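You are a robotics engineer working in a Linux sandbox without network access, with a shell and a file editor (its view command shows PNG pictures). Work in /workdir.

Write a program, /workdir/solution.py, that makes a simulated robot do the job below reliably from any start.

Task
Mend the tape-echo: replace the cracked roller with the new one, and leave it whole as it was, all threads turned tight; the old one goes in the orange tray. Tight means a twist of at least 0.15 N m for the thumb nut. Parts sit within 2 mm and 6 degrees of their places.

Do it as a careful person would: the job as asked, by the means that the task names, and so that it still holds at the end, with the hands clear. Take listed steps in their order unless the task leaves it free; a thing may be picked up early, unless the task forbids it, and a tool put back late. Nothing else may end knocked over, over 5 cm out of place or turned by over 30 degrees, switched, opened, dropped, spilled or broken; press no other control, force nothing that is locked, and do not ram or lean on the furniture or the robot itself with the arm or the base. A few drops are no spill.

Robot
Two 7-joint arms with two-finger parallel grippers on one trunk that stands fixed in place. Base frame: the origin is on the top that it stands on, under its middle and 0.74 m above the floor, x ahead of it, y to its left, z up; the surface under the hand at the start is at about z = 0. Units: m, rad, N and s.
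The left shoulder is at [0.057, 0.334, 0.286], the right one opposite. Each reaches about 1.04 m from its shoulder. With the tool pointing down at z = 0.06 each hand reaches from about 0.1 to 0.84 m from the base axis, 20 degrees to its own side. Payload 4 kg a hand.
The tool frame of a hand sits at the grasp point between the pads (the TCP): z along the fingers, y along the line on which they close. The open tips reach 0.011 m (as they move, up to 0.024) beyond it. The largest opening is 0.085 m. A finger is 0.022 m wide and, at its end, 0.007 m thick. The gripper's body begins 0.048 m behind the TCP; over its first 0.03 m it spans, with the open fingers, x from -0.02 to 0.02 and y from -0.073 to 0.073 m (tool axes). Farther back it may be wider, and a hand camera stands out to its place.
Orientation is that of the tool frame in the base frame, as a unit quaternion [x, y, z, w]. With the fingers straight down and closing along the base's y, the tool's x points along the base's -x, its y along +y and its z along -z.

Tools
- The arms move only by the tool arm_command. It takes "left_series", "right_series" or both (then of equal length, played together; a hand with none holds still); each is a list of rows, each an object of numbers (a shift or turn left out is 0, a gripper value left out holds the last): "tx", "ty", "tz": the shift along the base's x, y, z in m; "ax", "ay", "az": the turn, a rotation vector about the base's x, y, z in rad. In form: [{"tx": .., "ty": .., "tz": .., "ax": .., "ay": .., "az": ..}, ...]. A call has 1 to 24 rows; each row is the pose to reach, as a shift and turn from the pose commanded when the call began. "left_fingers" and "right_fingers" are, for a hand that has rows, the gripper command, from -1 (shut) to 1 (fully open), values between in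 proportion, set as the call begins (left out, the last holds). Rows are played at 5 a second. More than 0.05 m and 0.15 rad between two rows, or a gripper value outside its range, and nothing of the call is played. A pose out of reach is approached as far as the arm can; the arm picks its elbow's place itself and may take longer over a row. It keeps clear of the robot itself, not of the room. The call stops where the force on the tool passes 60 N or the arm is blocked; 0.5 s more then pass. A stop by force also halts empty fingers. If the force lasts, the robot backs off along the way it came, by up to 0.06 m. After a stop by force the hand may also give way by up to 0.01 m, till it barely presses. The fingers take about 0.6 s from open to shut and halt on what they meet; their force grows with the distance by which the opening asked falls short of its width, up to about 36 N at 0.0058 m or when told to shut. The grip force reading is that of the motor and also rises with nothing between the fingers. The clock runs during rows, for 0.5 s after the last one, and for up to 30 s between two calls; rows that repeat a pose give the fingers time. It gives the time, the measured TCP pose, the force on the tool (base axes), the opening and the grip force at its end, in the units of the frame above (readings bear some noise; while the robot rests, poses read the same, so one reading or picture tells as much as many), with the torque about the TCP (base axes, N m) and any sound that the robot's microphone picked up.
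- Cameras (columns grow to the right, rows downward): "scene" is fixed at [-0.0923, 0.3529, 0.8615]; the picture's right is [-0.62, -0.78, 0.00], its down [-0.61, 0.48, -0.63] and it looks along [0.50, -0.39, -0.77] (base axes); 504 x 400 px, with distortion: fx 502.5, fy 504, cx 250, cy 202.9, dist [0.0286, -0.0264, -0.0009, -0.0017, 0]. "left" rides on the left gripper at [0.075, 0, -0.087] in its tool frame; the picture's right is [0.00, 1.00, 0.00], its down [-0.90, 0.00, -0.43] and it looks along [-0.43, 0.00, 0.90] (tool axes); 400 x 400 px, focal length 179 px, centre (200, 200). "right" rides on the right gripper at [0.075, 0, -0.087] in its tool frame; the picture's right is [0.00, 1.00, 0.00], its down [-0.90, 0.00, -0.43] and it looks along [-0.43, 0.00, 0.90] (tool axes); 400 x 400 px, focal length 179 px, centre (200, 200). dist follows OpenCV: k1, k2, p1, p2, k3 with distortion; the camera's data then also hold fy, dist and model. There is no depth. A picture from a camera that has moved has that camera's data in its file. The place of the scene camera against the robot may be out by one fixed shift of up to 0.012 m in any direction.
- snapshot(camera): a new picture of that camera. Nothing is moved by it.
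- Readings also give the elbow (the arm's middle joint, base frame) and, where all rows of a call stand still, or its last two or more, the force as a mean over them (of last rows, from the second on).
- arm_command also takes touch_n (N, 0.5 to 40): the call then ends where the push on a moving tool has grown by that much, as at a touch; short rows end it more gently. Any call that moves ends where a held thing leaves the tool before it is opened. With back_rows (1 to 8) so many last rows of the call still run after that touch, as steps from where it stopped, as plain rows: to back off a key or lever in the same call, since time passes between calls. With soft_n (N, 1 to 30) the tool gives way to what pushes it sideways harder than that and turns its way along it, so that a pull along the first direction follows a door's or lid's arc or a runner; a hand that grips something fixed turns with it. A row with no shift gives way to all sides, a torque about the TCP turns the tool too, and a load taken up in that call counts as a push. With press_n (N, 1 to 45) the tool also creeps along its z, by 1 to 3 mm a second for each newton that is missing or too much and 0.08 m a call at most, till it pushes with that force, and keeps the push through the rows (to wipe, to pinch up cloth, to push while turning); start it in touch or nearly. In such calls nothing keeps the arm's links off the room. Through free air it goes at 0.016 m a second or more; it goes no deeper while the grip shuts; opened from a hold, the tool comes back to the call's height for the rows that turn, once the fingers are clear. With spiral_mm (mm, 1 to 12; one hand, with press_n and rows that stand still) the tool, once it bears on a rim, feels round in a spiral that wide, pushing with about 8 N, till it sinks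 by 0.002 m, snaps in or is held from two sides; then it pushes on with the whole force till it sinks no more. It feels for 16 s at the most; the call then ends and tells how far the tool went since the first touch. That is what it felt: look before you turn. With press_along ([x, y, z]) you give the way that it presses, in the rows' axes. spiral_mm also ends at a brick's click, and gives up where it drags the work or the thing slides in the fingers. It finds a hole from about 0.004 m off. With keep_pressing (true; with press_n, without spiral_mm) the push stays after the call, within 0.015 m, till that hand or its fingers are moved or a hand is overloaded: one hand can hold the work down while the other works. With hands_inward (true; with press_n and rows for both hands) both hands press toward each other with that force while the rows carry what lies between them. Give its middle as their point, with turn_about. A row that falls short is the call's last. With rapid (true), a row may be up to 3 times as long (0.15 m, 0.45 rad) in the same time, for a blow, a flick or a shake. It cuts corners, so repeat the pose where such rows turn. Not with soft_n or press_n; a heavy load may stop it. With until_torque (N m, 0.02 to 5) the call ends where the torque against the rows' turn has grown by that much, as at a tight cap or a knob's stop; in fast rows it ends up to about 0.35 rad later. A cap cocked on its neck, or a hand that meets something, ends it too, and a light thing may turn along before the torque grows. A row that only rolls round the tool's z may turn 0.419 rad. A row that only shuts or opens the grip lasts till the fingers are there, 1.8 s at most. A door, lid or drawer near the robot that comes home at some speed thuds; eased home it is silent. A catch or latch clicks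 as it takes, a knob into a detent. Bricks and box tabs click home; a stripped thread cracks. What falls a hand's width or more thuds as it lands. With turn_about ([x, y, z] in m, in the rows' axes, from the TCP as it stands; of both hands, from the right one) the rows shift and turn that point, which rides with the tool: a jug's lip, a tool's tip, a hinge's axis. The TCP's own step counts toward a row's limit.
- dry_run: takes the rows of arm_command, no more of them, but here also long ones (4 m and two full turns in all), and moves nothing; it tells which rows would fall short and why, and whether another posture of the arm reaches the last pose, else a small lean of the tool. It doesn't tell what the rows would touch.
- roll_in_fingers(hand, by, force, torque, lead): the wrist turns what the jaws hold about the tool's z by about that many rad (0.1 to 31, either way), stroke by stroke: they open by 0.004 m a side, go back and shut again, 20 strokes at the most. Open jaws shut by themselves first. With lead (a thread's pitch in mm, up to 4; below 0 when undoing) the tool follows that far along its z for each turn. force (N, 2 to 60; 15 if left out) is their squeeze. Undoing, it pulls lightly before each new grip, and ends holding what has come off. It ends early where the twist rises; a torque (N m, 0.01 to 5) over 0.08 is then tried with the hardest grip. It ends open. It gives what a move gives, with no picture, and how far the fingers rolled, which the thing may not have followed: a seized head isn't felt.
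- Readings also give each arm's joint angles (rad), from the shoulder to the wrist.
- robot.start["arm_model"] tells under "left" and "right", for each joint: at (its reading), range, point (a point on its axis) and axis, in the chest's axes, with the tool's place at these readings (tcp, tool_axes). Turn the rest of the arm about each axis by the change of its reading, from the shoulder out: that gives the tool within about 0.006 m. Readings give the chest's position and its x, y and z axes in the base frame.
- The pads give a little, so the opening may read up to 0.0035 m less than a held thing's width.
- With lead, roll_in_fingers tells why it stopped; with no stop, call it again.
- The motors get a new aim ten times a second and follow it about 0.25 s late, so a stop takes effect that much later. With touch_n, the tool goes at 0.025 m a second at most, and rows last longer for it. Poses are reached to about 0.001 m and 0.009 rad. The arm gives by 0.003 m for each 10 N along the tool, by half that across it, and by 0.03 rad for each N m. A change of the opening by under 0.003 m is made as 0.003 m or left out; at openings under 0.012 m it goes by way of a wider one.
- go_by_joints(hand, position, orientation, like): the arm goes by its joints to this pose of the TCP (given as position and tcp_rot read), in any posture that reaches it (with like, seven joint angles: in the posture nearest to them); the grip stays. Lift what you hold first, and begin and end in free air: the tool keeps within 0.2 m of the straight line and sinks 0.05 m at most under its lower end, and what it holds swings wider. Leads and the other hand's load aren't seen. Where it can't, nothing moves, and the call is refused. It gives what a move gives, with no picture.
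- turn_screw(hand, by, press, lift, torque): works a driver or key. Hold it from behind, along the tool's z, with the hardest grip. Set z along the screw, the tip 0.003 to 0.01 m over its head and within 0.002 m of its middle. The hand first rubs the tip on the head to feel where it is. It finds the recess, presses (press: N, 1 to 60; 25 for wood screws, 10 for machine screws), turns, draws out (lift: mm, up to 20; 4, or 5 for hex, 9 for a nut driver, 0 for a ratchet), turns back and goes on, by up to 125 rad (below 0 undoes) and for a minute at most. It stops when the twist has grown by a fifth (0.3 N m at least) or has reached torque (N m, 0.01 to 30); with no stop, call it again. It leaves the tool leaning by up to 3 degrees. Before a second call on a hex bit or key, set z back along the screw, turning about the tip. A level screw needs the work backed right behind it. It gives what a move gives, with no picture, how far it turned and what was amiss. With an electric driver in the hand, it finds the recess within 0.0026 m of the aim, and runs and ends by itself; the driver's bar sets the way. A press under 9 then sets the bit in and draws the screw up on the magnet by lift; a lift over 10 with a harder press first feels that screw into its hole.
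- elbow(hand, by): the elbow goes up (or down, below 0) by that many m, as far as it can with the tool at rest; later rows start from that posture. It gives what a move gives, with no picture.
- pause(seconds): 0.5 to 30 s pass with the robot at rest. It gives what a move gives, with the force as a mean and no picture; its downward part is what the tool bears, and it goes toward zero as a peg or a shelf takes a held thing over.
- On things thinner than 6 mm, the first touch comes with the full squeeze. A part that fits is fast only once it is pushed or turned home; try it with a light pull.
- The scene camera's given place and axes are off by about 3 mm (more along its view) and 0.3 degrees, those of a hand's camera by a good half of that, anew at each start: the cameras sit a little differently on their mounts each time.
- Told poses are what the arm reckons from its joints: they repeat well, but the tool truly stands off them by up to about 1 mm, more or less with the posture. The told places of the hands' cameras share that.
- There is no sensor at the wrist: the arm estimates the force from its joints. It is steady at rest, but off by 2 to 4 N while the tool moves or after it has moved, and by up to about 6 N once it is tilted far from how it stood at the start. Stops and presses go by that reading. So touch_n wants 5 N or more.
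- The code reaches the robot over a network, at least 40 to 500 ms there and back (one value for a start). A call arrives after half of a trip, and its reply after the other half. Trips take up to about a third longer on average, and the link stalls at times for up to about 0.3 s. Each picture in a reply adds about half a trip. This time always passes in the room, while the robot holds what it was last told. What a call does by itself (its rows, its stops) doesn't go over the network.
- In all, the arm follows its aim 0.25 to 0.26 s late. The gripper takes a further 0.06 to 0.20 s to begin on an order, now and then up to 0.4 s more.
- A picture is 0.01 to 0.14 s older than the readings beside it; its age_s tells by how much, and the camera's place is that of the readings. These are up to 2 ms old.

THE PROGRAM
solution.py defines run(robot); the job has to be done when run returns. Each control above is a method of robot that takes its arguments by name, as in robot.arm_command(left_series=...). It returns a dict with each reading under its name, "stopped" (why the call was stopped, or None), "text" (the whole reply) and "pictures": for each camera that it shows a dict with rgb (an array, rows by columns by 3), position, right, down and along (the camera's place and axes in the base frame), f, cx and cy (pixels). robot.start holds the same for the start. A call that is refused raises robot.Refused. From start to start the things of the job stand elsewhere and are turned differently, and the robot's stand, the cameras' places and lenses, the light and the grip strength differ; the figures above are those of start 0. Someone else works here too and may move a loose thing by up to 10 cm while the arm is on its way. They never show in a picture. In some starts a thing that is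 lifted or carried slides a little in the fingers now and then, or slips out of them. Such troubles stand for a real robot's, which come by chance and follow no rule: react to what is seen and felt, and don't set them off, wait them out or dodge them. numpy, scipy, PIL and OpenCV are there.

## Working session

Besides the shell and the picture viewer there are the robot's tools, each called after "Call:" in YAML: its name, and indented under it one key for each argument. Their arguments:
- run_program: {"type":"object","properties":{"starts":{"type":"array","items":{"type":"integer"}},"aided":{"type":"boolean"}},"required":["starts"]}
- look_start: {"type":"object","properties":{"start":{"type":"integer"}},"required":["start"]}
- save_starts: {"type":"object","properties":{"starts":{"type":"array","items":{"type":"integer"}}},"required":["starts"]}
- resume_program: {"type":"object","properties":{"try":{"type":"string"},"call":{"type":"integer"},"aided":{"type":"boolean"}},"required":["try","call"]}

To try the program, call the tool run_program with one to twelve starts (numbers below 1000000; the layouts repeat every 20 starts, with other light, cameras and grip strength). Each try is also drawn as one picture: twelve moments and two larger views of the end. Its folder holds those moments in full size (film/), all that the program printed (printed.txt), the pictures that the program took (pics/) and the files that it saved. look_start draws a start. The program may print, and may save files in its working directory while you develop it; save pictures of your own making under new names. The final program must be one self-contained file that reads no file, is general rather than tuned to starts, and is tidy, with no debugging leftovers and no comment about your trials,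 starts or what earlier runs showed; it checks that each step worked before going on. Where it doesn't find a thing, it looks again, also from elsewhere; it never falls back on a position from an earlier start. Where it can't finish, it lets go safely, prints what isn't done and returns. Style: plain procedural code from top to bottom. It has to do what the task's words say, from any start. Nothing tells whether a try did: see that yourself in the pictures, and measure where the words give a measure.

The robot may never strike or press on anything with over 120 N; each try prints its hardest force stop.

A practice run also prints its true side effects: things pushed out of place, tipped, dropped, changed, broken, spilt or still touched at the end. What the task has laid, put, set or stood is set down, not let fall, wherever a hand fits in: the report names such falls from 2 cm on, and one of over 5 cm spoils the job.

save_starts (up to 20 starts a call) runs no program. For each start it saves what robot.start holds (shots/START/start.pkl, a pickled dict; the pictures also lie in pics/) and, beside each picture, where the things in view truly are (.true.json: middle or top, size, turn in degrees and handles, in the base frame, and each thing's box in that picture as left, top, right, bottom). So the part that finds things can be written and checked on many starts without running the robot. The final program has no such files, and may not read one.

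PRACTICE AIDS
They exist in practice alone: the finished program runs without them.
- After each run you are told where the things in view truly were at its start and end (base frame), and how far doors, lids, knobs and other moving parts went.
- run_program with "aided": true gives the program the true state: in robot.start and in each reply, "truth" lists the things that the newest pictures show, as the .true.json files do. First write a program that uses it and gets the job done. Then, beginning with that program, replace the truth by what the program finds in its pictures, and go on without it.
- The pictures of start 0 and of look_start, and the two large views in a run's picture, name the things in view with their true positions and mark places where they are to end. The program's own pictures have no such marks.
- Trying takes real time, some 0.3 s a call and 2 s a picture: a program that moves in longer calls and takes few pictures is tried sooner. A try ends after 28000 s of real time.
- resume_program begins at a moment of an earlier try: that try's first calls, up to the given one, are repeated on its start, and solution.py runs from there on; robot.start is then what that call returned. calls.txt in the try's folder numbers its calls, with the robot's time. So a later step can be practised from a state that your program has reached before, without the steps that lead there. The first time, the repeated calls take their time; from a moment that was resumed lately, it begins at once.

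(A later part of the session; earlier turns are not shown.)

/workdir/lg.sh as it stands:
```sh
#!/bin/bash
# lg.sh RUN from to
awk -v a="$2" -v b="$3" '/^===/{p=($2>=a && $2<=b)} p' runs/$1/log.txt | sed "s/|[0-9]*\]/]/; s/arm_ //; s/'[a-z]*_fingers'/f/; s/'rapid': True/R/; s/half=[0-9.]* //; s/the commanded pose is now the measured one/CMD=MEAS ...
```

Call:
run_program:
  starts: [41,42,43,44,46,48]
  aided: true

```text
start 41: the program ran to its end; ended at 549 s after 394 calls; force stops 0; side effects: none; picture: runs/027_start41/film.png
truly, at the start (base frame, m): new roller middle [0.404, 0.07, 0.015], turned -63.0 degrees; head cover middle [0.263, -0.03, 0.079], turned -90.0 degrees; thumb nut middle [0.263, 0.052, 0.105], turned -90.0 degrees; thumb nut middle [0.263, -0.112, 0.105], turned -90.0 degrees; orange tray top [0.37, -0.255, 0.013], turned -90.0 degrees; echo repeats knob middle [0.334, 0.04, 0.067], turned to 0.0 degrees (shut -135.0, open 135.0); leaflet middle [0.562, -0.04, 0.133], turned -92.0 degrees; echo speed knob middle [0.334, -0.03, 0.067], turned to 0.0 degrees (shut -135.0, open 135.0); scrap tray middle [0.37, -0.255, 0.021], turned -90.0 degrees; echo blend knob middle [0.334, -0.1, 0.067], turned to 0.0 degrees (shut -135.0, open 135.0); tape echo middle [0.275, -0.03, 0.06], turned -90.0 degrees; green parts board middle [0.285, -0.03, 0.005], turned -90.0 degrees; drum key middle [0.779, 0.299, 0.066], turned -70.0 degrees
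truly, at the end (base frame, m): new roller middle [0.404, 0.07, 0.015], turned -63.0 degrees; head cover middle [0.263, -0.03, 0.079], turned -90.0 degrees; thumb nut middle [0.207, 0.029, 0.066], turned -165.0 degrees; thumb nut middle [0.263, -0.112, 0.105], turned -90.0 degrees; orange tray top [0.37, -0.255, 0.013], turned -90.0 degrees; scrap tray middle [0.37, -0.255, 0.021], turned -90.0 degrees
truly, parts that move: echo repeats knob turns from -135 (shut) to 135 (open) degrees: 0 at the start, 0 to 0 on the way, -0 at the end; echo speed knob turns from -135 (shut) to 135 (open) degrees: 0 at the start, 0 to 0 on the way, -0 at the end; echo blend knob turns from -135 (shut) to 135 (open) degrees: 0 at the start, 0 to 0 on the way, -0 at the end
The echo is mended.
calls 394 clock 548.9

start 42: the program ran to its end; ended at 816 s after 451 calls; force stops 0; side effects: none; picture: runs/027_start42/film.png
truly, at the start (base frame, m): new roller middle [0.397, 0.255, 0.015], turned 176.0 degrees; head cover middle [0.263, 0.12, 0.079], turned -90.0 degrees; thumb nut middle [0.263, 0.202, 0.105], turned -90.0 degrees; thumb nut middle [0.263, 0.038, 0.105], turned -90.0 degrees; orange tray top [0.37, -0.105, 0.013], turned -90.0 degrees; echo blend knob middle [0.334, 0.05, 0.067], turned to 0.0 degrees (shut -135.0, open 135.0); echo speed knob middle [0.334, 0.12, 0.067], turned to 0.0 degrees (shut -135.0, open 135.0); leaflet middle [0.547, 0.132, 0.133], turned -90.0 degrees; echo repeats knob middle [0.334, 0.19, 0.067], turned to 0.0 degrees (shut -135.0, open 135.0); tape echo middle [0.275, 0.12, 0.06], turned -90.0 degrees; scrap tray middle [0.37, -0.105, 0.021], turned -90.0 degrees; green parts board middle [0.285, 0.12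, 0.005], turned -90.0 degrees; drum key middle [0.779, 0.449, 0.066], turned -70.0 degrees
truly, at the end (base frame, m): new roller middle [0.397, 0.255, 0.015], turned 176.0 degrees; brass spacer middle [0.156, 0.075, 0.012], turned -69.0 degrees; head cover middle [0.263, -0.131, 0.028], turned -91.0 degrees; spindle cap middle [0.207, 0.13, 0.064], turned 71.0 degrees; thumb nut middle [0.206, 0.06, 0.066], turned -73.0 degrees; thumb nut middle [0.208, 0.01, 0.066], turned -68.0 degrees; cracked roller middle [0.231, 0.15, 0.073], turned -69.0 degrees; orange tray top [0.37, -0.105, 0.013], turned -90.0 degrees; echo repeats knob middle [0.333, 0.189, 0.067], turned to 0.0 degrees (shut -135.0, open 135.0)
truly, parts that move: echo blend knob turns from -135 (shut) to 135 (open) degrees: 0 at the start, 0 to 0 on the way, 0 at the end; echo speed knob turns from -135 (shut) to 135 (open) degrees: 0 at the start, 0 to 0 on the way, 0 at the end; echo repeats knob turns from -135 (shut) to 135 (open) degrees: 0 at the start, 0 to 0 on the way, 0 at the end
Mishap in mend old roller: the old roller was not found.
GAVE UP mend old roller
The echo is mended.
calls 451 clock 816.0

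start 43: the program ran to its end; ended at 867 s after 474 calls; force stops 0; side effects: none; picture: runs/027_start43/film.png
truly, at the start (base frame, m): new roller middle [0.344, 0.244, 0.015], turned -5.0 degrees; head cover middle [0.263, 0.07, 0.079], turned -90.0 degrees; thumb nut middle [0.263, 0.152, 0.105], turned -90.0 degrees; thumb nut middle [0.263, -0.012, 0.105], turned -90.0 degrees; orange tray top [0.37, -0.155, 0.013], turned -90.0 degrees; echo repeats knob middle [0.334, 0.14, 0.067], turned to 0.0 degrees (shut -135.0, open 135.0); echo speed knob middle [0.334, 0.07, 0.067], turned to 0.0 degrees (shut -135.0, open 135.0); echo blend knob middle [0.334, 0.0, 0.067], turned to 0.0 degrees (shut -135.0, open 135.0); leaflet middle [0.56, 0.044, 0.133], turned -88.0 degrees; tape echo middle [0.275, 0.07, 0.06], turned -90.0 degrees; green parts board middle [0.285, 0.07, 0.005], turned -90.0 degrees; scrap tray middle [0.37, -0.155, 0.021], turned -90.0 degrees
truly, at the end (base frame, m): new roller middle [0.344, 0.244, 0.015], turned -5.0 degrees; brass spacer middle [0.209, 0.035, 0.062], turned -65.0 degrees; head cover middle [0.266, -0.181, 0.028], turned -90.0 degrees; spindle cap middle [0.208, 0.084, 0.064], turned -22.0 degrees; thumb nut middle [0.209, 0.13, 0.066], turned -68.0 degrees; thumb nut middle [0.208, -0.01, 0.066], turned -71.0 degrees; cracked roller middle [0.189, -0.11, 0.023], turned -48.0 degrees; orange tray top [0.37, -0.155, 0.013], turned -90.0 degrees
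truly, parts that move: echo repeats knob turns from -135 (shut) to 135 (open) degrees: 0 at the start, 0 to 0 on the way, 0 at the end; echo speed knob turns from -135 (shut) to 135 (open) degrees: 0 at the start, 0 to 0 on the way, 0 at the end; echo blend knob turns from -135 (shut) to 135 (open) degrees: 0 at the start, 0 to 0 on the way, 0 at the end
Mishap in mend old roller: the old roller was not found.
GAVE UP mend old roller
The echo is mended.
calls 474 clock 866.8

start 44: the program ran to its end; ended at 1004 s after 705 calls; force stops 0; side effects: none; picture: runs/027_start44/film.png
truly, at the start (base frame, m): new roller middle [0.462, 0.171, 0.015], turned 36.0 degrees; head cover middle [0.313, 0.07, 0.079], turned -90.0 degrees; thumb nut middle [0.313, 0.152, 0.105], turned -90.0 degrees; thumb nut middle [0.313, -0.012, 0.105], turned -90.0 degrees; orange tray top [0.42, -0.155, 0.013], turned -90.0 degrees; echo blend knob middle [0.384, 0.0, 0.067], turned to 0.0 degrees (shut -135.0, open 135.0); scrap tray middle [0.42, -0.155, 0.021], turned -90.0 degrees; echo speed knob middle [0.384, 0.07, 0.067], turned to 0.0 degrees (shut -135.0, open 135.0); leaflet middle [0.597, 0.04, 0.133], turned -89.0 degrees; echo repeats knob middle [0.384, 0.14, 0.067], turned to 0.0 degrees (shut -135.0, open 135.0); tape echo middle [0.325, 0.07, 0.06], turned -90.0 degrees; drum key middle [0.829, 0.399, 0.066], turned -70.0 degrees; green parts board middle [0.335, 0.07, 0.005], turned -90.0 degrees; drum tension gauge middle [0.86, 0.26, 0.112], turned -90.0 degrees
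truly, at the end (base frame, m): new roller middle [0.462, 0.171, 0.015], turned 36.0 degrees; head cover middle [0.313, 0.069, 0.079], turned -90.0 degrees; thumb nut middle [0.273, 0.011, 0.071], turned 168.0 degrees; thumb nut middle [0.313, -0.013, 0.105], turned -90.0 degrees; orange tray top [0.42, -0.155, 0.013], turned -90.0 degrees
truly, parts that move: echo blend knob turns from -135 (shut) to 135 (open) degrees: 0 at the start, 0 to 0 on the way, 0 at the end; echo speed knob turns from -135 (shut) to 135 (open) degrees: 0 at the start, 0 to 0 on the way, 0 at the end; echo repeats knob turns from -135 (shut) to 135 (open) degrees: 0 at the start, 0 to 0 on the way, 0 at the end
Mishap in mend left nut: the fingers missed the left nut.
Mishap in mend left nut: the left nut slipped out of the fingers.
Mishap in mend left nut: the fingers met something over the left nut.
Mishap in mend left nut: the fingers missed the left nut.
Mishap in mend left nut: the fingers missed the left nut.
Mishap in mend left nut: the fingers missed the left nut.
GAVE UP mend left nut
Mishap in mend left nut: the fingers missed the left nut.
Mishap in mend left nut: the fingers missed the left nut.
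Mishap in mend left nut: the fingers met something over the left nut.
Mishap in mend left nut: the fingers met something over the left nut.
Mishap in mend left nut: the arm did not get there (out of reach).
Mishap in mend left nut: the arm did not get there (out of reach).
GAVE UP mend left nut
The echo is mended.
calls 705 clock 1004.4

start 46: the program ran to its end; ended at 703 s after 504 calls; force stops 0; side effects: none; picture: runs/027_start46/film.png
truly, at the start (base frame, m): new roller middle [0.449, 0.188, 0.015], turned 109.0 degrees; head cover middle [0.313, 0.07, 0.079], turned -90.0 degrees; thumb nut middle [0.313, 0.152, 0.105], turned -90.0 degrees; thumb nut middle [0.313, -0.012, 0.105], turned -90.0 degrees; orange tray top [0.42, -0.155, 0.013], turned -90.0 degrees; echo blend knob middle [0.384, 0.0, 0.067], turned to 0.0 degrees (shut -135.0, open 135.0); echo speed knob middle [0.384, 0.07, 0.067], turned to 0.0 degrees (shut -135.0, open 135.0); echo repeats knob middle [0.384, 0.14, 0.067], turned to 0.0 degrees (shut -135.0, open 135.0); scrap tray middle [0.42, -0.155, 0.021], turned -90.0 degrees; tape echo middle [0.325, 0.07, 0.06], turned -90.0 degrees; leaflet middle [0.603, 0.031, 0.133], turned -87.0 degrees; green parts board middle [0.335, 0.07, 0.005], turned -90.0 degrees
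truly, at the end (base frame, m): new roller middle [0.449, 0.188, 0.015], turned 109.0 degrees; head cover middle [0.313, 0.07, 0.079], turned -90.0 degrees; thumb nut middle [0.275, 0.131, 0.071], turned 78.0 degrees; thumb nut middle [0.313, -0.012, 0.105], turned -90.0 degrees; orange tray top [0.42, -0.155, 0.013], turned -90.0 degrees
truly, parts that move: echo blend knob turns from -135 (shut) to 135 (open) degrees: 0 at the start, 0 to 0 on the way, 0 at the end; echo speed knob turns from -135 (shut) to 135 (open) degrees: 0 at the start, 0 to 0 on the way, 0 at the end; echo repeats knob turns from -135 (shut) to 135 (open) degrees: 0 at the start, 0 to 0 on the way, 0 at the end
Mishap in tip left nut: the left nut slipped out of the fingers.
Mishap in mend left nut: the fingers missed the left nut.
Mishap in mend left nut: the fingers missed the left nut.
Mishap in mend left nut: the fingers met something over the left nut.
Mishap in mend left nut: the left nut was not found.
GAVE UP mend left nut
Mishap in mend left nut: the fingers missed the left nut.
Mishap in mend left nut: the fingers met something over the left nut.
Mishap in mend left nut: the left nut was not found.
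GAVE UP mend left nut
The echo is mended.
calls 504 clock 702.9

start 48: the program ran to its end; ended at 598 s after 412 calls; force stops 0; side effects: none; picture: runs/027_start48/film.png
truly, at the start (base frame, m): new roller middle [0.414, 0.06, 0.015], turned -91.0 degrees; head cover middle [0.263, -0.08, 0.079], turned -90.0 degrees; thumb nut middle [0.263, 0.002, 0.105], turned -90.0 degrees; thumb nut middle [0.263, -0.162, 0.105], turned -90.0 degrees; orange tray top [0.37, -0.305, 0.013], turned -90.0 degrees; leaflet middle [0.553, -0.104, 0.133], turned -88.0 degrees; echo repeats knob middle [0.334, -0.01, 0.067], turned to 0.0 degrees (shut -135.0, open 135.0); drum tension gauge middle [0.81, 0.11, 0.112], turned -90.0 degrees; echo speed knob middle [0.334, -0.08, 0.067], turned to 0.0 degrees (shut -135.0, open 135.0); scrap tray middle [0.37, -0.305, 0.021], turned -90.0 degrees; echo blend knob middle [0.334, -0.15, 0.067], turned to 0.0 degrees (shut -135.0, open 135.0); tape echo middle [0.275, -0.08, 0.06], turned -90.0 degrees; green parts board middle [0.285, -0.08, 0.005], turned -90.0 degrees
truly, at the end (base frame, m): new roller middle [0.414, 0.06, 0.015], turned -91.0 degrees; head cover middle [0.263, -0.08, 0.079], turned -90.0 degrees; thumb nut middle [0.207, -0.021, 0.071], turned 94.0 degrees; thumb nut middle [0.263, -0.162, 0.105], turned -90.0 degrees; orange tray top [0.37, -0.305, 0.013], turned -90.0 degrees; scrap tray middle [0.37, -0.305, 0.021], turned -90.0 degrees
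truly, parts that move: echo repeats knob turns from -135 (shut) to 135 (open) degrees: 0 at the start, 0 to 0 on the way, 0 at the end; echo speed knob turns from -135 (shut) to 135 (open) degrees: 0 at the start, 0 to 0 on the way, 0 at the end; echo blend knob turns from -135 (shut) to 135 (open) degrees: 0 at the start, 0 to 0 on the way, 0 at the end
Mishap in mend left nut: the fingers met something over the left nut.
Mishap in mend left nut: the left nut was not found.
GAVE UP mend left nut
The echo is mended.
calls 412 clock 597.8
```

```bash
cd /workdir; for k in 41 42 43 44 46 48; do echo "#### $k"; grep "SABOT\|AFTER QUARTER\|Mishap\|MENDED\|GAVE" runs/027_start$k/log.txt | cut -c1-170; done
```

```text
#### 41
   AFTER QUARTER left nut [([-0.014, 0.028, 0.11], 90, -150.0), ([-0.012, -0.08, 0.105], 0, -90.0)]
SABOTAGED left nut 1 [ 0.345  0.151  0.009 -0.84 ] [0.003 0.011] [([0.069, 0.182, 0.021], 90, -138.0), ([-0.012, -0.08, 0.105], 0, -90.0)]
   AFTER QUARTER left nut [([-0.012, 0.031, 0.105], 0, 45.0), ([-0.012, -0.08, 0.105], 0, -90.0)]
MENDED left nut [([-0.067, 0.061, 0.066], 0, 15.0), ([-0.012, -0.08, 0.105], 0, -90.0)]
   AFTER QUARTER left nut [([-0.011, 0.029, 0.11], 90, -150.0), ([-0.012, -0.08, 0.105], 0, -90.0)]
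SABOTAGED left nut 1 [ 0.215  0.072  0.059 -0.598] [0.003 0.002] [([-0.057, 0.103, 0.071], 90, -124.0), ([-0.012, -0.08, 0.105], 0, -90.0)]
   AFTER QUARTER left nut [([-0.012, 0.031, 0.105], 0, -44.0), ([-0.012, -0.08, 0.105], 0, -90.0)]
MENDED left nut [([-0.067, 0.061, 0.066], 0, -74.0), ([-0.012, -0.08, 0.105], 0, -90.0)]
   AFTER QUARTER left nut [([-0.01, 0.028, 0.11], 90, 31.0), ([-0.012, -0.08, 0.105], 0, -90.0)]
SABOTAGED left nut 1 [ 0.157  0.035  0.009 -0.189] [-0.004 -0.003] [([-0.114, 0.068, 0.021], 90, 80.0), ([-0.012, -0.08, 0.105], 0, -90.0)]
   AFTER QUARTER left nut [([-0.012, 0.031, 0.105], 0, -135.0), ([-0.012, -0.08, 0.105], 0, -90.0)]
MENDED left nut [([-0.068, 0.061, 0.066], 0, -165.0), ([-0.012, -0.08, 0.105], 0, -90.0)]
#### 42
   AFTER QUARTER cap [([0.043, 0.111, 0.067], 90, -30.0)]
SABOTAGED cap 1 [ 0.273 -0.051  0.047  0.4  ] [ 0.    -0.003] [([-0.001, -0.171, 0.055], 90, -67.0)]
   AFTER QUARTER cap [([0.039, 0.109, 0.064], 0, 168.0)]
MENDED cap [([-0.069, 0.01, 0.064], 0, -162.0)]
   AFTER QUARTER cap [([0.041, 0.113, 0.067], 90, 149.0)]
   AFTER QUARTER cap [([0.039, 0.109, 0.064], 180, -137.0)]
SABOTAGED cap 2 [ 0.204  0.118  0.059 -0.52 ] [-0.012 -0.002] [([-0.073, 0.0, 0.064], 180, 134.0)]
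   AFTER QUARTER cap [([0.039, 0.115, 0.067], 85, 148.0)]
   AFTER QUARTER cap [([0.039, 0.109, 0.064], 0, 131.0)]
MENDED cap [([-0.067, 0.01, 0.064], 0, 71.0)]
   AFTER QUARTER old roller [([0.039, 0.115, 0.073], 90, -31.0)]
SABOTAGED old roller 1 [0.23  0.148 0.059 0.364] [0.025 0.013] [([-0.043, 0.03, 0.073], 90, -69.0)]
PRINT Mishap in mend old roller: the old roller was not found.
PRINT GAVE UP mend old roller
#### 43
   AFTER QUARTER cap [([0.041, 0.113, 0.067], 86, -29.0)]
SABOTAGED cap 1 [0.211 0.081 0.059 0.747] [-0.048  0.009] [([-0.063, 0.01, 0.067], 90, -48.0)]
   AFTER QUARTER cap [([0.039, 0.111, 0.064], 0, 130.0)]
MENDED cap [([-0.068, 0.015, 0.064], 0, 160.0)]
   AFTER QUARTER cap [([0.042, 0.114, 0.067], 90, -30.0)]
   AFTER QUARTER cap [([0.038, 0.11, 0.064], 180, -99.0)]
SABOTAGED cap 2 [0.237 0.131 0.059 0.016] [-0.002 -0.001] [([-0.041, 0.061, 0.064], 180, -157.0)]
   AFTER QUARTER cap [([0.04, 0.114, 0.067], 90, -29.0)]
   AFTER QUARTER cap [([0.038, 0.11, 0.064], 0, 38.0)]
MENDED cap [([-0.067, 0.014, 0.064], 0, -22.0)]
   AFTER QUARTER old roller [([0.043, 0.114, 0.073], 90, -30.0)]
SABOTAGED old roller 1 [ 0.187 -0.111  0.009  0.739] [0.026 0.032] [([-0.086, -0.18, 0.023], 90, -48.0)]
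PRINT Mishap in mend old roller: the old roller was not found.
PRINT GAVE UP mend old roller
#### 44
   AFTER QUARTER left nut [([-0.012, -0.027, 0.11], 90, 150.0), ([-0.012, -0.082, 0.105], 0, -90.0)]
SABOTAGED left nut 1 [ 0.253 -0.007  0.059  0.372] [-0.    -0.004] [([-0.073, -0.066, 0.071], 90, 112.0), ([-0.012, -0.082, 0.105], 0, -90.0)]
   AFTER QUARTER left nut [([-0.012, -0.029, 0.105], 0, -14.0), ([-0.012, -0.082, 0.105], 0, -90.0)]
MENDED left nut [([-0.068, -0.06, 0.066], 0, 15.0), ([-0.012, -0.082, 0.105], 0, -90.0)]
   AFTER QUARTER left nut [([-0.011, -0.028, 0.11], 90, -30.0), ([-0.012, -0.082, 0.105], 0, -90.0)]
SABOTAGED left nut 1 [0.254 0.134 0.059 0.717] [ 0.002 -0.003] [([-0.07, 0.067, 0.071], 90, -48.0), ([-0.012, -0.082, 0.105], 0, -90.0)]
PRINT Mishap in mend left nut: the fingers missed the left nut.
PRINT Mishap in mend left nut: the left nut slipped out of the fingers.
PRINT Mishap in mend left nut: the fingers met something over the left nut.
PRINT Mishap in mend left nut: the fingers missed the left nut.
PRINT Mishap in mend left nut: the fingers missed the left nut.
PRINT Mishap in mend left nut: the fingers missed the left nut.
PRINT GAVE UP mend left nut
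PRINT Mishap in mend left nut: the fingers missed the left nut.
PRINT Mishap in mend left nut: the fingers missed the left nut.
PRINT Mishap in mend left nut: the fingers met something over the left nut.
PRINT Mishap in mend left nut: the fingers met something over the left nut.
PRINT Mishap in mend left nut: the arm did not get there (out of reach).
PRINT Mishap in mend left nut: the arm did not get there (out of reach).
PRINT GAVE UP mend left nut
#### 46
   AFTER QUARTER left nut [([-0.01, -0.029, 0.11], 90, 150.0), ([-0.012, -0.082, 0.105], 0, -90.0)]
SABOTAGED left nut 1 [ 0.204  0.09   0.009 -0.074] [-0.004  0.007] [([-0.12, 0.018, 0.021], 90, 86.0), ([-0.012, -0.082, 0.105], 0, -90.0)]
   AFTER QUARTER left nut [([-0.011, -0.029, 0.105], 0, 22.0), ([-0.012, -0.082, 0.105], 0, -90.0)]
MENDED left nut [([-0.067, -0.06, 0.066], 0, 51.0), ([-0.012, -0.082, 0.105], 0, -90.0)]
   AFTER QUARTER left nut [([-0.01, -0.029, 0.11], 90, -31.0), ([-0.012, -0.082, 0.105], 0, -90.0)]
PRINT Mishap in tip left nut: the left nut slipped out of the fingers.
PRINT Mishap in mend left nut: the fingers missed the left nut.
PRINT Mishap in mend left nut: the fingers missed the left nut.
PRINT Mishap in mend left nut: the fingers met something over the left nut.
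PRINT Mishap in mend left nut: the left nut was not found.
PRINT GAVE UP mend left nut
PRINT Mishap in mend left nut: the fingers missed the left nut.
PRINT Mishap in mend left nut: the fingers met something over the left nut.
PRINT Mishap in mend left nut: the left nut was not found.
PRINT GAVE UP mend left nut
#### 48
   AFTER QUARTER left nut [([-0.006, 0.03, 0.11], 90, -151.0), ([-0.012, -0.082, 0.105], 0, -90.0)]
SABOTAGED left nut 1 [ 0.157 -0.028  0.009  0.244] [-0.003 -0.002] [([-0.115, 0.053, 0.021], 90, -76.0), ([-0.012, -0.082, 0.105], 0, -90.0)]
PRINT Mishap in mend left nut: the fingers met something over the left nut.
   AFTER QUARTER left nut [([-0.012, 0.029, 0.105], 0, -12.0), ([-0.012, -0.082, 0.105], 0, -90.0)]
MENDED left nut [([-0.068, 0.061, 0.066], 0, -43.0), ([-0.012, -0.082, 0.105], 0, -90.0)]
   AFTER QUARTER left nut [([-0.012, 0.028, 0.11], 90, 30.0), ([-0.012, -0.082, 0.105], 0, -90.0)]
SABOTAGED left nut 1 [0.152 0.043 0.009 0.126] [-0.002 -0.002] [([-0.12, 0.123, 0.021], 90, 97.0), ([-0.012, -0.082, 0.105], 0, -90.0)]
   AFTER QUARTER left nut [([-0.011, 0.029, 0.105], 0, -70.0), ([-0.012, -0.082, 0.105], 0, -90.0)]
MENDED left nut [([-0.068, 0.061, 0.066], 0, -101.0), ([-0.012, -0.082, 0.105], 0, -90.0)]
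   AFTER QUARTER left nut [([-0.011, 0.028, 0.11], 90, 30.0), ([-0.012, -0.082, 0.105], 0, -90.0)]
SABOTAGED left nut 1 [ 0.205 -0.021  0.059  0.078] [-0.008 -0.004] [([-0.068, 0.059, 0.071], 90, 94.0), ([-0.012, -0.082, 0.105], 0, -90.0)]
PRINT Mishap in mend left nut: the left nut was not found.
PRINT GAVE UP mend left nut
```

```bash
cd /workdir; ./lg.sh 027_start44 6 6 150 | awk '/SEE|PRINT|ff=[34]|stopped/' | cut -c1-150 | head -70; echo; ./lg.sh 027_start48 8 8 150 | awk '/SEE|PRINT|ff=[34]|stopped/' | cut -c1-150 | head -30
```

```text
   SEE s026 left nut -> [0.2645,0.1211,0.059,0.0] [None,0.36] err=[9.5,-14.9] true=([0.255,0.136,0.071],90) 0.2s
   SEE s027 left nut -> [0.2525,0.1171,0.059,0.0] [0.33] err=[-2.5,-18.9] true=([0.255,0.136,0.071],90) 0.1s
   SEE s028 left nut -> [0.2525,0.1011,0.059,0.0] [None,0.37] err=[-2.5,-34.9] true=([0.255,0.136,0.071],90) 0.2s
   SEE s029 left nut -> [0.2529,0.0995,0.059,0.0] [None,0.39] err=[-2.1,-36.5] true=([0.255,0.136,0.071],90) 0.1s
   SEE s030 left nut -> [0.2523,0.0995,0.059,0.0] [None,0.39] err=[-2.7,-36.5] true=([0.255,0.136,0.071],90) 0.1s
   SEE s031 left nut -> [0.2523,0.0995,0.059,0.0] [None,0.38] err=[-2.7,-36.5] true=([0.255,0.136,0.071],90) 0.1s
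PRINT Mishap in mend left nut: the fingers missed the left nut.
   SEE s032 left nut -> [0.2563,0.1159,0.059,0.0] [None,0.27] err=[3.3,-23.1] true=([0.253,0.139,0.071],90) 0.1s
   SEE s033 left nut -> [0.2531,0.1303,0.059,0.0] [None,0.31] err=[0.1,-8.7] true=([0.253,0.139,0.071],90) 0.1s
   SEE s034 left nut -> [0.2547,0.1391,0.059,0.0] [None,0.34] err=[1.7,0.1] true=([0.253,0.139,0.071],90) 0.1s
   SEE s035 left nut -> [0.2535,0.1403,0.059,0.0] [None,0.33] err=[0.5,1.3] true=([0.253,0.139,0.071],90) 0.1s
   SEE s036 left nut -> [0.2525,0.1405,0.059,0.0] [None,0.36] err=[-0.5,1.5] true=([0.253,0.139,0.071],90) 0.1s
   SEE s037 left nut -> [0.2529,0.1401,0.059,0.0] [None,0.35] err=[-0.1,1.1] true=([0.253,0.139,0.071],90) 0.2s
242 [384.8] l n2 [0.2525,0.1404,0.085] y=14.6 l=0.2 F=[0.0,1.0,0.7] g=0.0244 ff=35.2 {f: -1.0} 
243 [386.1] l n3 [0.2521,0.1402,0.1127] y=14.6 l=0.3 F=[-0.5,0.0,-3.3] g=0.0244 ff=35.5  
244 [387.0] l n1 [0.2534,0.1403,0.1362] y=14.6 l=0.3 F=[0.2,-1.3,-1.7] g=0.0244 ff=35.4  
245 [388.1] l n2 [0.2587,0.1399,0.1358] y=-0.3 l=0.5 F=[-0.4,-1.0,-1.9] g=0.0244 ff=35.8  
246 [389.0] l n1 [0.2591,0.1398,0.1029] y=-0.2 l=0.2 F=[-0.4,-0.4,-0.6] g=0.0244 ff=36.5  
247 [391.1] l n7 [0.2588,0.1406,0.0848] y=-0.2 l=0.1 F=[-0.8,0.4,-0.8] g=0.0244 ff=35.7 {'touch_n': 7} ["stopped in row 7 (left hand): the force on th
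252 [397.6] l n8 [0.2585,0.1398,0.1058] y=-0.7 l=0.4 F=[0.2,-0.6,0.1] g=0.0 ff=27.2 {'touch_n': 7} ["stopped in row 5 (left hand): the force on the to
253 [398.7] l n5 [0.2591,0.1396,0.106] y=-0.6 l=0.4 F=[0.9,-0.4,-1.3] g=0.0 ff=27.8 {'touch_n': 7} ["stopped in row 2 (left hand): the force on the to
254 [399.9] l n5 [0.2593,0.1396,0.106] y=-0.6 l=0.3 F=[-0.5,-1.1,-0.6] g=0.0 ff=27.2 {'touch_n': 7} ["stopped in row 2 (left hand): the force on the t
258 [404.9] l n2 [0.2585,0.1397,0.0844] y=-0.3 l=0.2 F=[0.0,0.4,-1.2] g=0.0244 ff=36.1 {f: -1.0} 
259 [406.0] l n2 [0.2586,0.1403,0.1417] y=-0.3 l=0.2 F=[0.7,-0.4,-1.9] g=0.0244 ff=36.4  
260 [407.7] l n7 [0.2876,0.0858,0.1423] y=80.2 l=0.2 F=[0.3,1.5,-1.2] g=0.0 ff=29.0 {R} ['stopped in row 4 (left hand): the held thing left the tool; 
PRINT Mishap in mend left nut: the left nut slipped out of the fingers.
   SEE s038 left nut -> None [None,None] err=None true=([0.274,0.009,0.071],90) 0.1s
   SEE s039 left nut -> [0.2621,0.1146,0.059,0.0] [None,None,0.28,0.26,None] err=[-11.9,105.6] true=([0.274,0.009,0.071],90) 2.7s
   SEE s040 left nut -> [0.2521,0.1146,0.059,0.0] [0.39] err=[-21.9,105.6] true=([0.274,0.009,0.071],90) 0.1s
   SEE s041 left nut -> [0.2517,0.1146,0.059,0.0] [None,0.35] err=[-22.3,105.6] true=([0.274,0.009,0.071],90) 0.1s
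   SEE s042 left nut -> [0.2563,0.1094,0.059,0.0] [None,0.28] err=[-17.7,100.4] true=([0.274,0.009,0.071],90) 0.1s
   SEE s043 left nut -> [0.2567,0.1086,0.059,0.0] [None,0.31] err=[-17.3,99.6] true=([0.274,0.009,0.071],90) 0.1s
281 [432.6] l n8 [0.2594,0.1082,0.1146] y=74.9 l=1.7 F=[-1.5,1.8,2.9] g=0.0312 ff=0.1 {'touch_n': 10} ["stopped in row 3 (left hand): the force on the
PRINT Mishap in mend left nut: the fingers met something over the left nut.
   SEE s044 left nut -> [0.2649,0.1118,0.059,0.0] [None,0.39] err=[-9.1,102.8] true=([0.274,0.009,0.071],90) 0.2s
   SEE s045 left nut -> [0.2657,0.1122,0.059,0.0] [0.34] err=[-8.3,103.2] true=([0.274,0.009,0.071],90) 0.1s
   SEE s046 left nut -> [0.2681,0.1152,0.059,0.0] [0.32] err=[-5.9,106.2] true=([0.274,0.009,0.071],90) 0.1s
   SEE s047 left nut -> [0.2549,0.1292,0.059,0.0] [0.34,None] err=[-19.1,120.2] true=([0.274,0.009,0.071],90) 0.1s
   SEE s048 left nut -> [0.2625,0.1168,0.059,0.0] [None,0.32] err=[-11.5,107.8] true=([0.274,0.009,0.071],90) 0.2s
   SEE s049 left nut -> [0.2669,0.116,0.059,0.0] [0.36] err=[-7.1,107.0] true=([0.274,0.009,0.071],90) 0.1s
PRINT Mishap in mend left nut: the fingers missed the left nut.
   SEE s050 left nut -> [0.2539,0.1288,0.059,0.0] [0.3] err=[-20.1,119.8] true=([0.274,0.009,0.071],90) 0.1s
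   SEE s051 left nut -> [0.2631,0.1408,0.059,0.0] [0.25,0.28] err=[-10.9,131.8] true=([0.274,0.009,0.071],90) 0.1s
   SEE s052 left nut -> [0.2619,0.1436,0.059,0.0] [0.31] err=[-12.1,134.6] true=([0.274,0.009,0.071],90) 0.1s
   SEE s053 left nut -> [0.2617,0.1514,0.059,0.0] [0.31] err=[-12.3,142.4] true=([0.274,0.009,0.071],90) 0.1s
   SEE s054 left nut -> [0.2625,0.1598,0.059,0.0] [0.32] err=[-11.5,150.8] true=([0.274,0.009,0.071],90) 0.1s
   SEE s055 left nut -> [0.2613,0.145,0.059,0.0] [0.3] err=[-12.7,136.0] true=([0.274,0.009,0.071],90) 0.1s
   SEE s056 left nut -> [0.2621,0.1598,0.059,0.0] [0.32] err=[-11.9,150.8] true=([0.274,0.009,0.071],90) 0.1s
   SEE s057 left nut -> [0.2613,0.1502,0.059,0.0] [0.3] err=[-12.7,141.2] true=([0.274,0.009,0.071],90) 0.1s
   SEE s058 left nut -> [0.2701,0.0129,0.059,0.0] [None,None,0.24,0.23,None] err=[-3.9,3.9] true=([0.274,0.009,0.071],90) 3.0s
   SEE s059 left nut -> [0.2541,0.0281,0.059,0.0] [0.34,None] err=[-19.9,19.1] true=([0.274,0.009,0.071],90) 0.1s
   SEE s060 left nut -> [0.2637,0.0109,0.059,0.0] [None,0.26] err=[-10.3,1.9] true=([0.274,0.009,0.071],90) 0.1s
   SEE s061 left nut -> [0.2537,-0.0019,0.059,0.0] [0.3] err=[-20.3,-10.9] true=([0.274,0.009,0.071],90) 0.1s
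   SEE s062 left nut -> [0.2637,0.0137,0.059,0.0] [None,0.3] err=[-10.3,4.7] true=([0.274,0.009,0.071],90) 0.2s
   SEE s063 left nut -> [0.2633,0.0117,0.059,0.0] [0.28] err=[-10.7,2.7] true=([0.274,0.009,0.071],90) 0.1s
355 [519.5] l n2 [0.2567,0.0103,0.0843] y=178.9 l=1.0 F=[-9.5,-3.6,-1.7] g=0.0112 ff=35.8 {f: -1.0} 
PRINT Mishap in mend left nut: the fingers missed the left nut.
   SEE s064 left nut -> [0.2635,0.0143,0.059,0.0] [0.28] err=[-9.5,2.3] true=([0.273,0.012,0.071],90) 0.1s
   SEE s065 left nut -> [0.2531,0.0031,0.059,0.0] [0.26] err=[-19.9,-8.9] true=([0.273,0.012,0.071],90) 0.1s
   SEE s066 left nut -> [0.2627,0.0099,0.059,0.0] [None,0.32] err=[-10.3,-2.1] true=([0.273,0.012,0.071],90) 0.1s
   SEE s067 left nut -> [0.2631,0.0139,0.059,0.0] [0.27] err=[-9.9,1.9] true=([0.273,0.012,0.071],90) 0.1s
   SEE s068 left nut -> [0.2633,0.0139,0.059,0.0] [0.3] err=[-9.7,1.9] true=([0.273,0.012,0.071],90) 0.1s
   SEE s069 left nut -> [0.2533,0.0023,0.059,0.0] [0.26] err=[-19.7,-9.7] true=([0.273,0.012,0.071],90) 0.1s
   SEE s070 left nut -> [0.2633,-0.0053,0.059,0.0] [None,0.26] err=[-9.7,-17.3] true=([0.273,0.012,0.071],90) 0.2s
   SEE s071 left nut -> [0.2533,0.0055,0.059,0.0] [0.26] err=[-19.7,-6.5] true=([0.273,0.012,0.071],90) 0.1s
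   SEE s072 left nut -> [0.2633,0.0103,0.059,0.0] [0.27,0.32] err=[-9.7,-1.7] true=([0.273,0.012,0.071],90) 0.1s
   SEE s073 left nut -> [0.2712,-0.0063,0.059,0.0] [None,None,None,0.23,None,None] err=[-1.8,-18.3] true=([0.273,0.012,0.071],90) 3.6s
   SEE s074 left nut -> [0.2552,-0.0207,0.059,0.0] [0.33,0.26] err=[-17.8,-32.7] true=([0.273,0.012,0.071],90) 0.1s
   SEE s075 left nut -> [0.2632,-0.0067,0.059,0.0] [None,0.28] err=[-9.8,-18.7] true=([0.273,0.012,0.071],90) 0.1s
   SEE s076 left nut -> [0.2532,0.0065,0.059,0.0] [0.26] err=[-19.8,-5.5] true=([0.273,0.012,0.071],90) 0.1s

   SEE s046 left nut -> [0.2083,-0.0398,0.059,0.0] [None,0.27] err=[1.3,-18.8] true=([0.207,-0.021,0.071],90) 0.1s
   SEE s047 left nut -> None [None,None] err=None true=([0.207,-0.021,0.071],90) 0.2s
   SEE s048 left nut -> None [None,None,None,None,None] err=None true=([0.207,-0.021,0.071],90) 2.7s
   SEE s049 left nut -> [0.2699,-0.0046,0.098,0.0] [None,None,None,0.28,None] err=[62.9,16.4] true=([0.207,-0.021,0.071],90) 2.7s
   SEE s050 left nut -> [0.2555,0.0018,0.098,0.0] [0.29,None] err=[48.5,22.8] true=([0.207,-0.021,0.071],90) 0.1s
   SEE s051 left nut -> [0.2639,0.0034,0.1042,0.0] [None,0.26,0.29] err=[56.9,24.4] true=([0.207,-0.021,0.071],90) 0.1s
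   SEE s052 left nut -> None [None,None,None] err=None true=([0.207,-0.021,0.071],90) 0.1s
   SEE s053 left nut -> [0.2717,0.0121,0.098,0.0] [None,None,0.24,0.25,None] err=[64.7,33.1] true=([0.207,-0.021,0.071],90) 2.6s
   SEE s054 left nut -> [0.2553,0.0153,0.098,0.0] [None,0.26,None] err=[48.3,36.3] true=([0.207,-0.021,0.071],90) 0.2s
   SEE s055 left nut -> [0.2509,0.0153,0.098,0.0] [None,0.25,None] err=[43.9,36.3] true=([0.207,-0.021,0.071],90) 0.1s
   SEE s056 left nut -> [0.2541,0.0001,0.098,0.0] [None,0.25,None] err=[47.1,21.1] true=([0.207,-0.021,0.071],90) 0.2s
   SEE s057 left nut -> [0.2649,-0.0027,0.1042,0.0] [None,None,0.29] err=[57.9,18.3] true=([0.207,-0.021,0.071],90) 0.1s
   SEE s058 left nut -> [0.2665,-0.0039,0.1042,0.0] [None,None,0.27] err=[59.5,17.1] true=([0.207,-0.021,0.071],90) 0.1s
   SEE s059 left nut -> None [None,None,None] err=None true=([0.207,-0.021,0.071],90) 0.1s
   SEE s060 left nut -> [0.2087,-0.0188,0.059,0.0] [None,None,0.28,None,None] err=[1.7,2.2] true=([0.207,-0.021,0.071],90) 2.8s
   SEE s061 left nut -> None [None,None] err=None true=([0.207,-0.021,0.071],90) 0.1s
   SEE s062 left nut -> None [None,None,None,None,None] err=None true=([0.207,-0.021,0.071],90) 2.7s
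   SEE s063 left nut -> None [None,None,None,None,None] err=None true=([0.207,-0.021,0.071],90) 2.7s
   SEE s064 left nut -> None [None,None,None,None,None] err=None true=([0.207,-0.021,0.071],90) 2.7s
   SEE s065 left nut -> [0.2085,-0.0185,0.059,0.0] [None,None,0.27,None,None] err=[1.5,2.5] true=([0.207,-0.021,0.071],90) 2.6s
   SEE s066 left nut -> None [None,None] err=None true=([0.207,-0.021,0.071],90) 0.1s
   SEE s067 left nut -> None [None,None,None,None,None] err=None true=([0.263,-0.162,0.105],0) 2.5s
   SEE s068 left nut -> None [None,None] err=None true=([0.207,-0.021,0.071],90) 1.5s
   SEE s069 left nut -> None [None,None,None,None,None] err=None true=([0.263,-0.162,0.105],0) 3.3s
PRINT Mishap in mend left nut: the left nut was not found.
PRINT GAVE UP mend left nut
PRINT The echo is mended.
PRINT calls 412 clock 597.8
```

```bash
cd /workdir; ./lg.sh 027_start46 5 6 150 | awk '/SEE|PRINT|ff=[34]|stopped|===/' | cut -c1-150 | tail -62; echo; grep -h "SEE.*old roller" runs/027_start4[23]/log.txt | tail -24 | cut -c1-170
```

```text
178 [292.5] l n2 [0.3097,0.0341,0.1244] y=60.0 l=25.2 F=[-1.4,-2.0,1.1] g=0.0236 ff=33.0 {f: -1.0} 
179 [293.7] l n3 [0.3096,0.0349,0.1496] y=60.0 l=25.2 F=[-1.2,-0.9,-0.8] g=0.0236 ff=32.3  
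180 [296.7] l n12 [0.3244,0.0586,0.1352] y=60.4 l=65.2 F=[2.4,-0.8,1.4] g=0.0236 ff=33.1  
181 [298.8] l n6 [0.3235,0.059,0.1183] y=60.5 l=65.3 F=[1.2,-0.6,3.5] g=0.0236 ff=32.5 {'touch_n': 7} ["stopped in row 6 (left hand): the force on the
190 [310.1] l n2 [0.3128,0.0396,0.1241] y=60.0 l=0.3 F=[0.6,-0.8,1.5] g=0.0236 ff=32.7 {f: -1.0} 
191 [311.3] l n3 [0.3121,0.0399,0.152] y=60.0 l=0.1 F=[1.3,0.0,0.7] g=0.0236 ff=32.6  
193 [313.3] l n1 [0.2681,0.1074,0.1273] y=2.3 l=0.4 F=[-0.8,-1.5,1.5] g=0.0 ff=26.4  ['stopped in row 1 (left hand): the held thing left the tool; CMD
PRINT Mishap in tip left nut: the left nut slipped out of the fingers.
=== 5 tip left nut (after call 195)
=== 6 mend left nut (after call 195)
   SEE s025 left nut -> [0.2537,0.1006,0.059,0.0] [0.41,None] err=[-20.3,-23.4] true=([0.274,0.124,0.071],84) 0.1s
   SEE s026 left nut -> [0.2529,0.1006,0.059,0.0] [None,0.43] err=[-21.1,-23.4] true=([0.274,0.124,0.071],84) 0.1s
   SEE s027 left nut -> [0.2529,0.1002,0.059,0.0] [None,0.42] err=[-21.1,-23.8] true=([0.274,0.124,0.071],84) 0.1s
   SEE s028 left nut -> [0.2533,0.1002,0.059,0.0] [None,0.45] err=[-20.7,-23.8] true=([0.274,0.124,0.071],84) 0.1s
PRINT Mishap in mend left nut: the fingers missed the left nut.
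=== 6 mend left nut (after call 210)
   SEE s029 left nut -> [0.2555,0.1098,0.059,0.0] [None,0.33] err=[-18.5,-13.2] true=([0.274,0.123,0.071],90) 0.1s
   SEE s030 left nut -> [0.2555,0.1106,0.059,0.0] [None,0.34] err=[-18.5,-12.4] true=([0.274,0.123,0.071],90) 0.1s
   SEE s031 left nut -> [0.2543,0.1114,0.059,0.0] [None,0.4] err=[-19.7,-11.6] true=([0.274,0.123,0.071],90) 0.1s
   SEE s032 left nut -> [0.2539,0.1114,0.059,0.0] [None,0.39] err=[-20.1,-11.6] true=([0.274,0.123,0.071],90) 0.1s
PRINT Mishap in mend left nut: the fingers missed the left nut.
=== 6 mend left nut (after call 226)
   SEE s033 left nut -> [0.2637,0.095,0.059,0.0] [None,0.35] err=[-11.3,-31.0] true=([0.275,0.126,0.071],90) 0.1s
   SEE s034 left nut -> [0.2637,0.0938,0.059,0.0] [0.35] err=[-11.3,-32.2] true=([0.275,0.126,0.071],90) 0.1s
   SEE s035 left nut -> [0.2681,0.0976,0.059,0.0] [0.38] err=[-6.9,-28.4] true=([0.275,0.126,0.071],90) 0.1s
   SEE s036 left nut -> [0.2681,0.098,0.059,0.0] [0.37,None] err=[-6.9,-28.0] true=([0.275,0.126,0.071],90) 0.1s
241 [364.4] l n6 [0.2679,0.0972,0.0972] y=164.8 l=0.3 F=[-0.5,-0.2,2.8] g=0.032 ff=0.2 {'touch_n': 10} ["stopped in row 5 (left hand): the force on th
PRINT Mishap in mend left nut: the fingers met something over the left nut.
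=== 6 mend left nut (after call 242)
   SEE s037 left nut -> [0.2685,0.0998,0.059,0.0] [0.33,None] err=[-6.5,-31.2] true=([0.275,0.131,0.071],90) 0.1s
   SEE s038 left nut -> [0.2549,0.0866,0.059,0.0] [0.34,0.25] err=[-20.1,-44.4] true=([0.275,0.131,0.071],90) 0.1s
   SEE s039 left nut -> [0.2669,0.099,0.059,0.0] [None,0.33] err=[-8.1,-32.0] true=([0.275,0.131,0.071],90) 0.1s
   SEE s040 left nut -> [0.2553,0.0886,0.059,0.0] [0.33,None] err=[-19.7,-42.4] true=([0.275,0.131,0.071],90) 0.1s
   SEE s041 left nut -> [0.2677,0.099,0.059,0.0] [None,0.33] err=[-7.3,-32.0] true=([0.275,0.131,0.071],90) 0.2s
   SEE s042 left nut -> [0.2859,0.1476,0.098,0.0] [None,None,0.23,0.22,None] err=[10.9,16.6] true=([0.275,0.131,0.071],90) 2.6s
   SEE s043 left nut -> [0.3023,0.1508,0.098,0.0] [None,0.25] err=[27.3,19.8] true=([0.275,0.131,0.071],90) 0.1s
   SEE s044 left nut -> None [None,None,None] err=None true=([0.275,0.131,0.071],90) 0.2s
   SEE s045 left nut -> [0.3207,0.145,0.098,0.0] [None,None,0.23,0.25,None] err=[45.7,14.0] true=([0.275,0.131,0.071],90) 2.7s
   SEE s046 left nut -> [0.3163,0.1514,0.1042,0.0] [None,0.26] err=[41.3,20.4] true=([0.275,0.131,0.071],90) 0.1s
   SEE s047 left nut -> None [None,None,None] err=None true=([0.275,0.131,0.071],90) 0.1s
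   SEE s048 left nut -> [0.2796,0.1282,0.059,0.0] [None,None,0.27,0.23,None] err=[4.6,-2.8] true=([0.275,0.131,0.071],90) 2.7s
   SEE s049 left nut -> [0.2904,0.1342,0.098,0.0] [None,0.27] err=[15.4,3.2] true=([0.275,0.131,0.071],90) 0.1s
   SEE s050 left nut -> None [None,None,None] err=None true=([0.275,0.131,0.071],90) 0.2s
   SEE s051 left nut -> [0.3225,0.0833,0.098,0.0] [None,None,None,None,0.22] err=[47.5,-47.7] true=([0.275,0.131,0.071],90) 3.0s
   SEE s052 left nut -> [0.3081,0.0777,0.098,0.0] [None,0.29] err=[33.1,-53.3] true=([0.275,0.131,0.071],90) 0.1s
   SEE s053 left nut -> [0.3021,0.0941,0.098,0.0] [0.3] err=[27.1,-36.9] true=([0.275,0.131,0.071],90) 0.1s
   SEE s054 left nut -> [0.2857,0.1097,0.098,0.0] [None,0.27] err=[10.7,-21.3] true=([0.275,0.131,0.071],90) 0.1s
   SEE s055 left nut -> [0.2889,0.1157,0.098,0.0] [0.28,0.29] err=[13.9,-15.3] true=([0.275,0.131,0.071],90) 0.1s
   SEE s056 left nut -> [0.3037,0.1133,0.098,0.0] [None,0.27] err=[28.7,-17.7] true=([0.275,0.131,0.071],90) 0.1s
   SEE s057 left nut -> [0.258,0.1244,0.059,0.0] [None,None,0.26,None,None] err=[-17.0,-6.6] true=([0.275,0.131,0.071],90) 2.8s
   SEE s058 left nut -> [0.2632,0.1312,0.059,0.0] [None,0.36] err=[-11.8,0.2] true=([0.275,0.131,0.071],90) 0.1s
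   SEE s059 left nut -> [0.262,0.1444,0.059,0.0] [0.32] err=[-13.0,13.4] true=([0.275,0.131,0.071],90) 0.1s
   SEE s060 left nut -> [0.2628,0.1516,0.059,0.0] [0.34] err=[-12.2,20.6] true=([0.275,0.131,0.071],90) 0.1s
   SEE s061 left nut -> [0.2632,0.1588,0.059,0.0] [0.31] err=[-11.8,27.8] true=([0.275,0.131,0.071],90) 0.1s
   SEE s062 left nut -> [0.2628,0.1436,0.059,0.0] [0.31] err=[-12.2,12.6] true=([0.275,0.131,0.071],90) 0.1s
   SEE s063 left nut -> None [None,None,None,None,None] err=None true=([0.313,-0.012,0.105],0) 2.9s
   SEE s064 left nut -> [0.3307,0.1874,0.059,0.0] [None,None,0.26,None,None] err=[55.7,56.4] true=([0.275,0.131,0.071],90) 2.9s
   SEE s065 left nut -> [0.3279,0.2042,0.009,0.0] [0.25,None] err=[52.9,73.2] true=([0.275,0.131,0.071],90) 0.1s
322 [469.3] l n9 [0.3285,0.2036,0.0813] y=44.6 l=0.3 F=[-0.7,-0.7,3.7] g=0.036 ff=0.0 {'touch_n': 15,f: -0.16} ["stopped in row 9 (left hand): the for
   SEE s066 left nut -> None [None,None,None,None,None] err=None true=([0.313,-0.012,0.105],0) 3.3s
PRINT Mishap in mend left nut: the left nut was not found.
PRINT GAVE UP mend left nut

   SEE s059 old roller half=0.167 -> None [None, None, None, None] err=None true=([0.231, 0.15, 0.073], 90) 2.3s
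   SEE s060 old roller half=0.167 -> None [None, None, None, None, None] err=None true=([0.231, 0.15, 0.073], 90) 3.2s
   SEE s061 old roller half=0.166 -> None [None, None, None] err=None true=([0.231, 0.15, 0.073], 90) 1.9s
   SEE s062 old roller half=0.166 -> None [None, None, None, None, None] err=None true=None 3.0s
   SEE s063 old roller half=0.166 -> None [None, None, None, None] err=None true=([0.231, 0.15, 0.073], 90) 2.3s
   SEE s064 old roller half=0.167 -> None [None, None, None] err=None true=None 1.8s
   SEE s065 old roller half=0.167 -> None [None, None, None, None, None, None] err=None true=([0.231, 0.15, 0.073], 90) 3.5s
   SEE s066 old roller half=0.166 -> [0.3425, -0.1413, 0.013, 0.0] [None, 0.22, 0.24, None, None, None] err=None true=None 3.5s
   SEE s067 old roller half=0.018 -> None [None, None] err=None true=None 0.2s
   SEE s056 old roller half=0.018 -> [0.2557, 0.0253, 0.064, 0.0] [None, 0.55] err=[-0.3, 0.3] true=([0.256, 0.025, 0.07], 0) 0.1s
   SEE s057 old roller half=0.018 -> [0.2557, 0.0257, 0.064, 0.0] [None, 0.54] err=[-0.3, 0.7] true=([0.256, 0.025, 0.07], 0) 0.1s
   SEE s058 old roller half=0.018 -> [0.1588, 0.024, 0.009, 0.0] [None, 0.47] err=[0.8, 0.0] true=([0.158, 0.024, 0.015], 0) 0.2s
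   SEE s059 old roller half=0.018 -> [0.1588, 0.024, 0.009, 0.0] [None, 0.48] err=[0.8, 0.0] true=([0.158, 0.024, 0.015], 0) 0.2s
   SEE s062 old roller half=0.018 -> None [None, None] err=None true=([0.189, -0.11, 0.023], 90) 0.1s
   SEE s063 old roller half=0.166 -> None [None, None, None, None, None, None] err=None true=([0.189, -0.11, 0.023], 90) 3.9s
   SEE s064 old roller half=0.166 -> None [None, None, None, None, None, None] err=None true=([0.189, -0.11, 0.023], 90) 3.5s
   SEE s065 old roller half=0.166 -> None [None, None, None, None, None] err=None true=([0.189, -0.11, 0.023], 90) 3.1s
   SEE s066 old roller half=0.167 -> None [None, None, None, None] err=None true=([0.189, -0.11, 0.023], 90) 2.6s
   SEE s067 old roller half=0.167 -> None [None, None, None, None, None, None] err=None true=([0.189, -0.11, 0.023], 90) 3.7s
   SEE s068 old roller half=0.167 -> [0.4015, -0.1933, 0.013, 0.0] [None, None, 0.22, None, None, None] err=[212.5, -83.3] true=([0.189, -0.11, 0.023], 90) 3.7s
   SEE s069 old roller half=0.018 -> None [None, None] err=None true=([0.189, -0.11, 0.023], 90) 0.2s
   SEE s070 old roller half=0.167 -> None [None, None, None, None, None] err=None true=([0.189, -0.11, 0.023], 90) 3.1s
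   SEE s071 old roller half=0.167 -> [0.3439, -0.1186, 0.013, 0.0] [None, None, 0.23, None] err=[154.9, -8.6] true=([0.189, -0.11, 0.023], 90) 2.7s
   SEE s072 old roller half=0.018 -> None [None, None] err=None true=([0.189, -0.11, 0.023], 90) 0.1s
```

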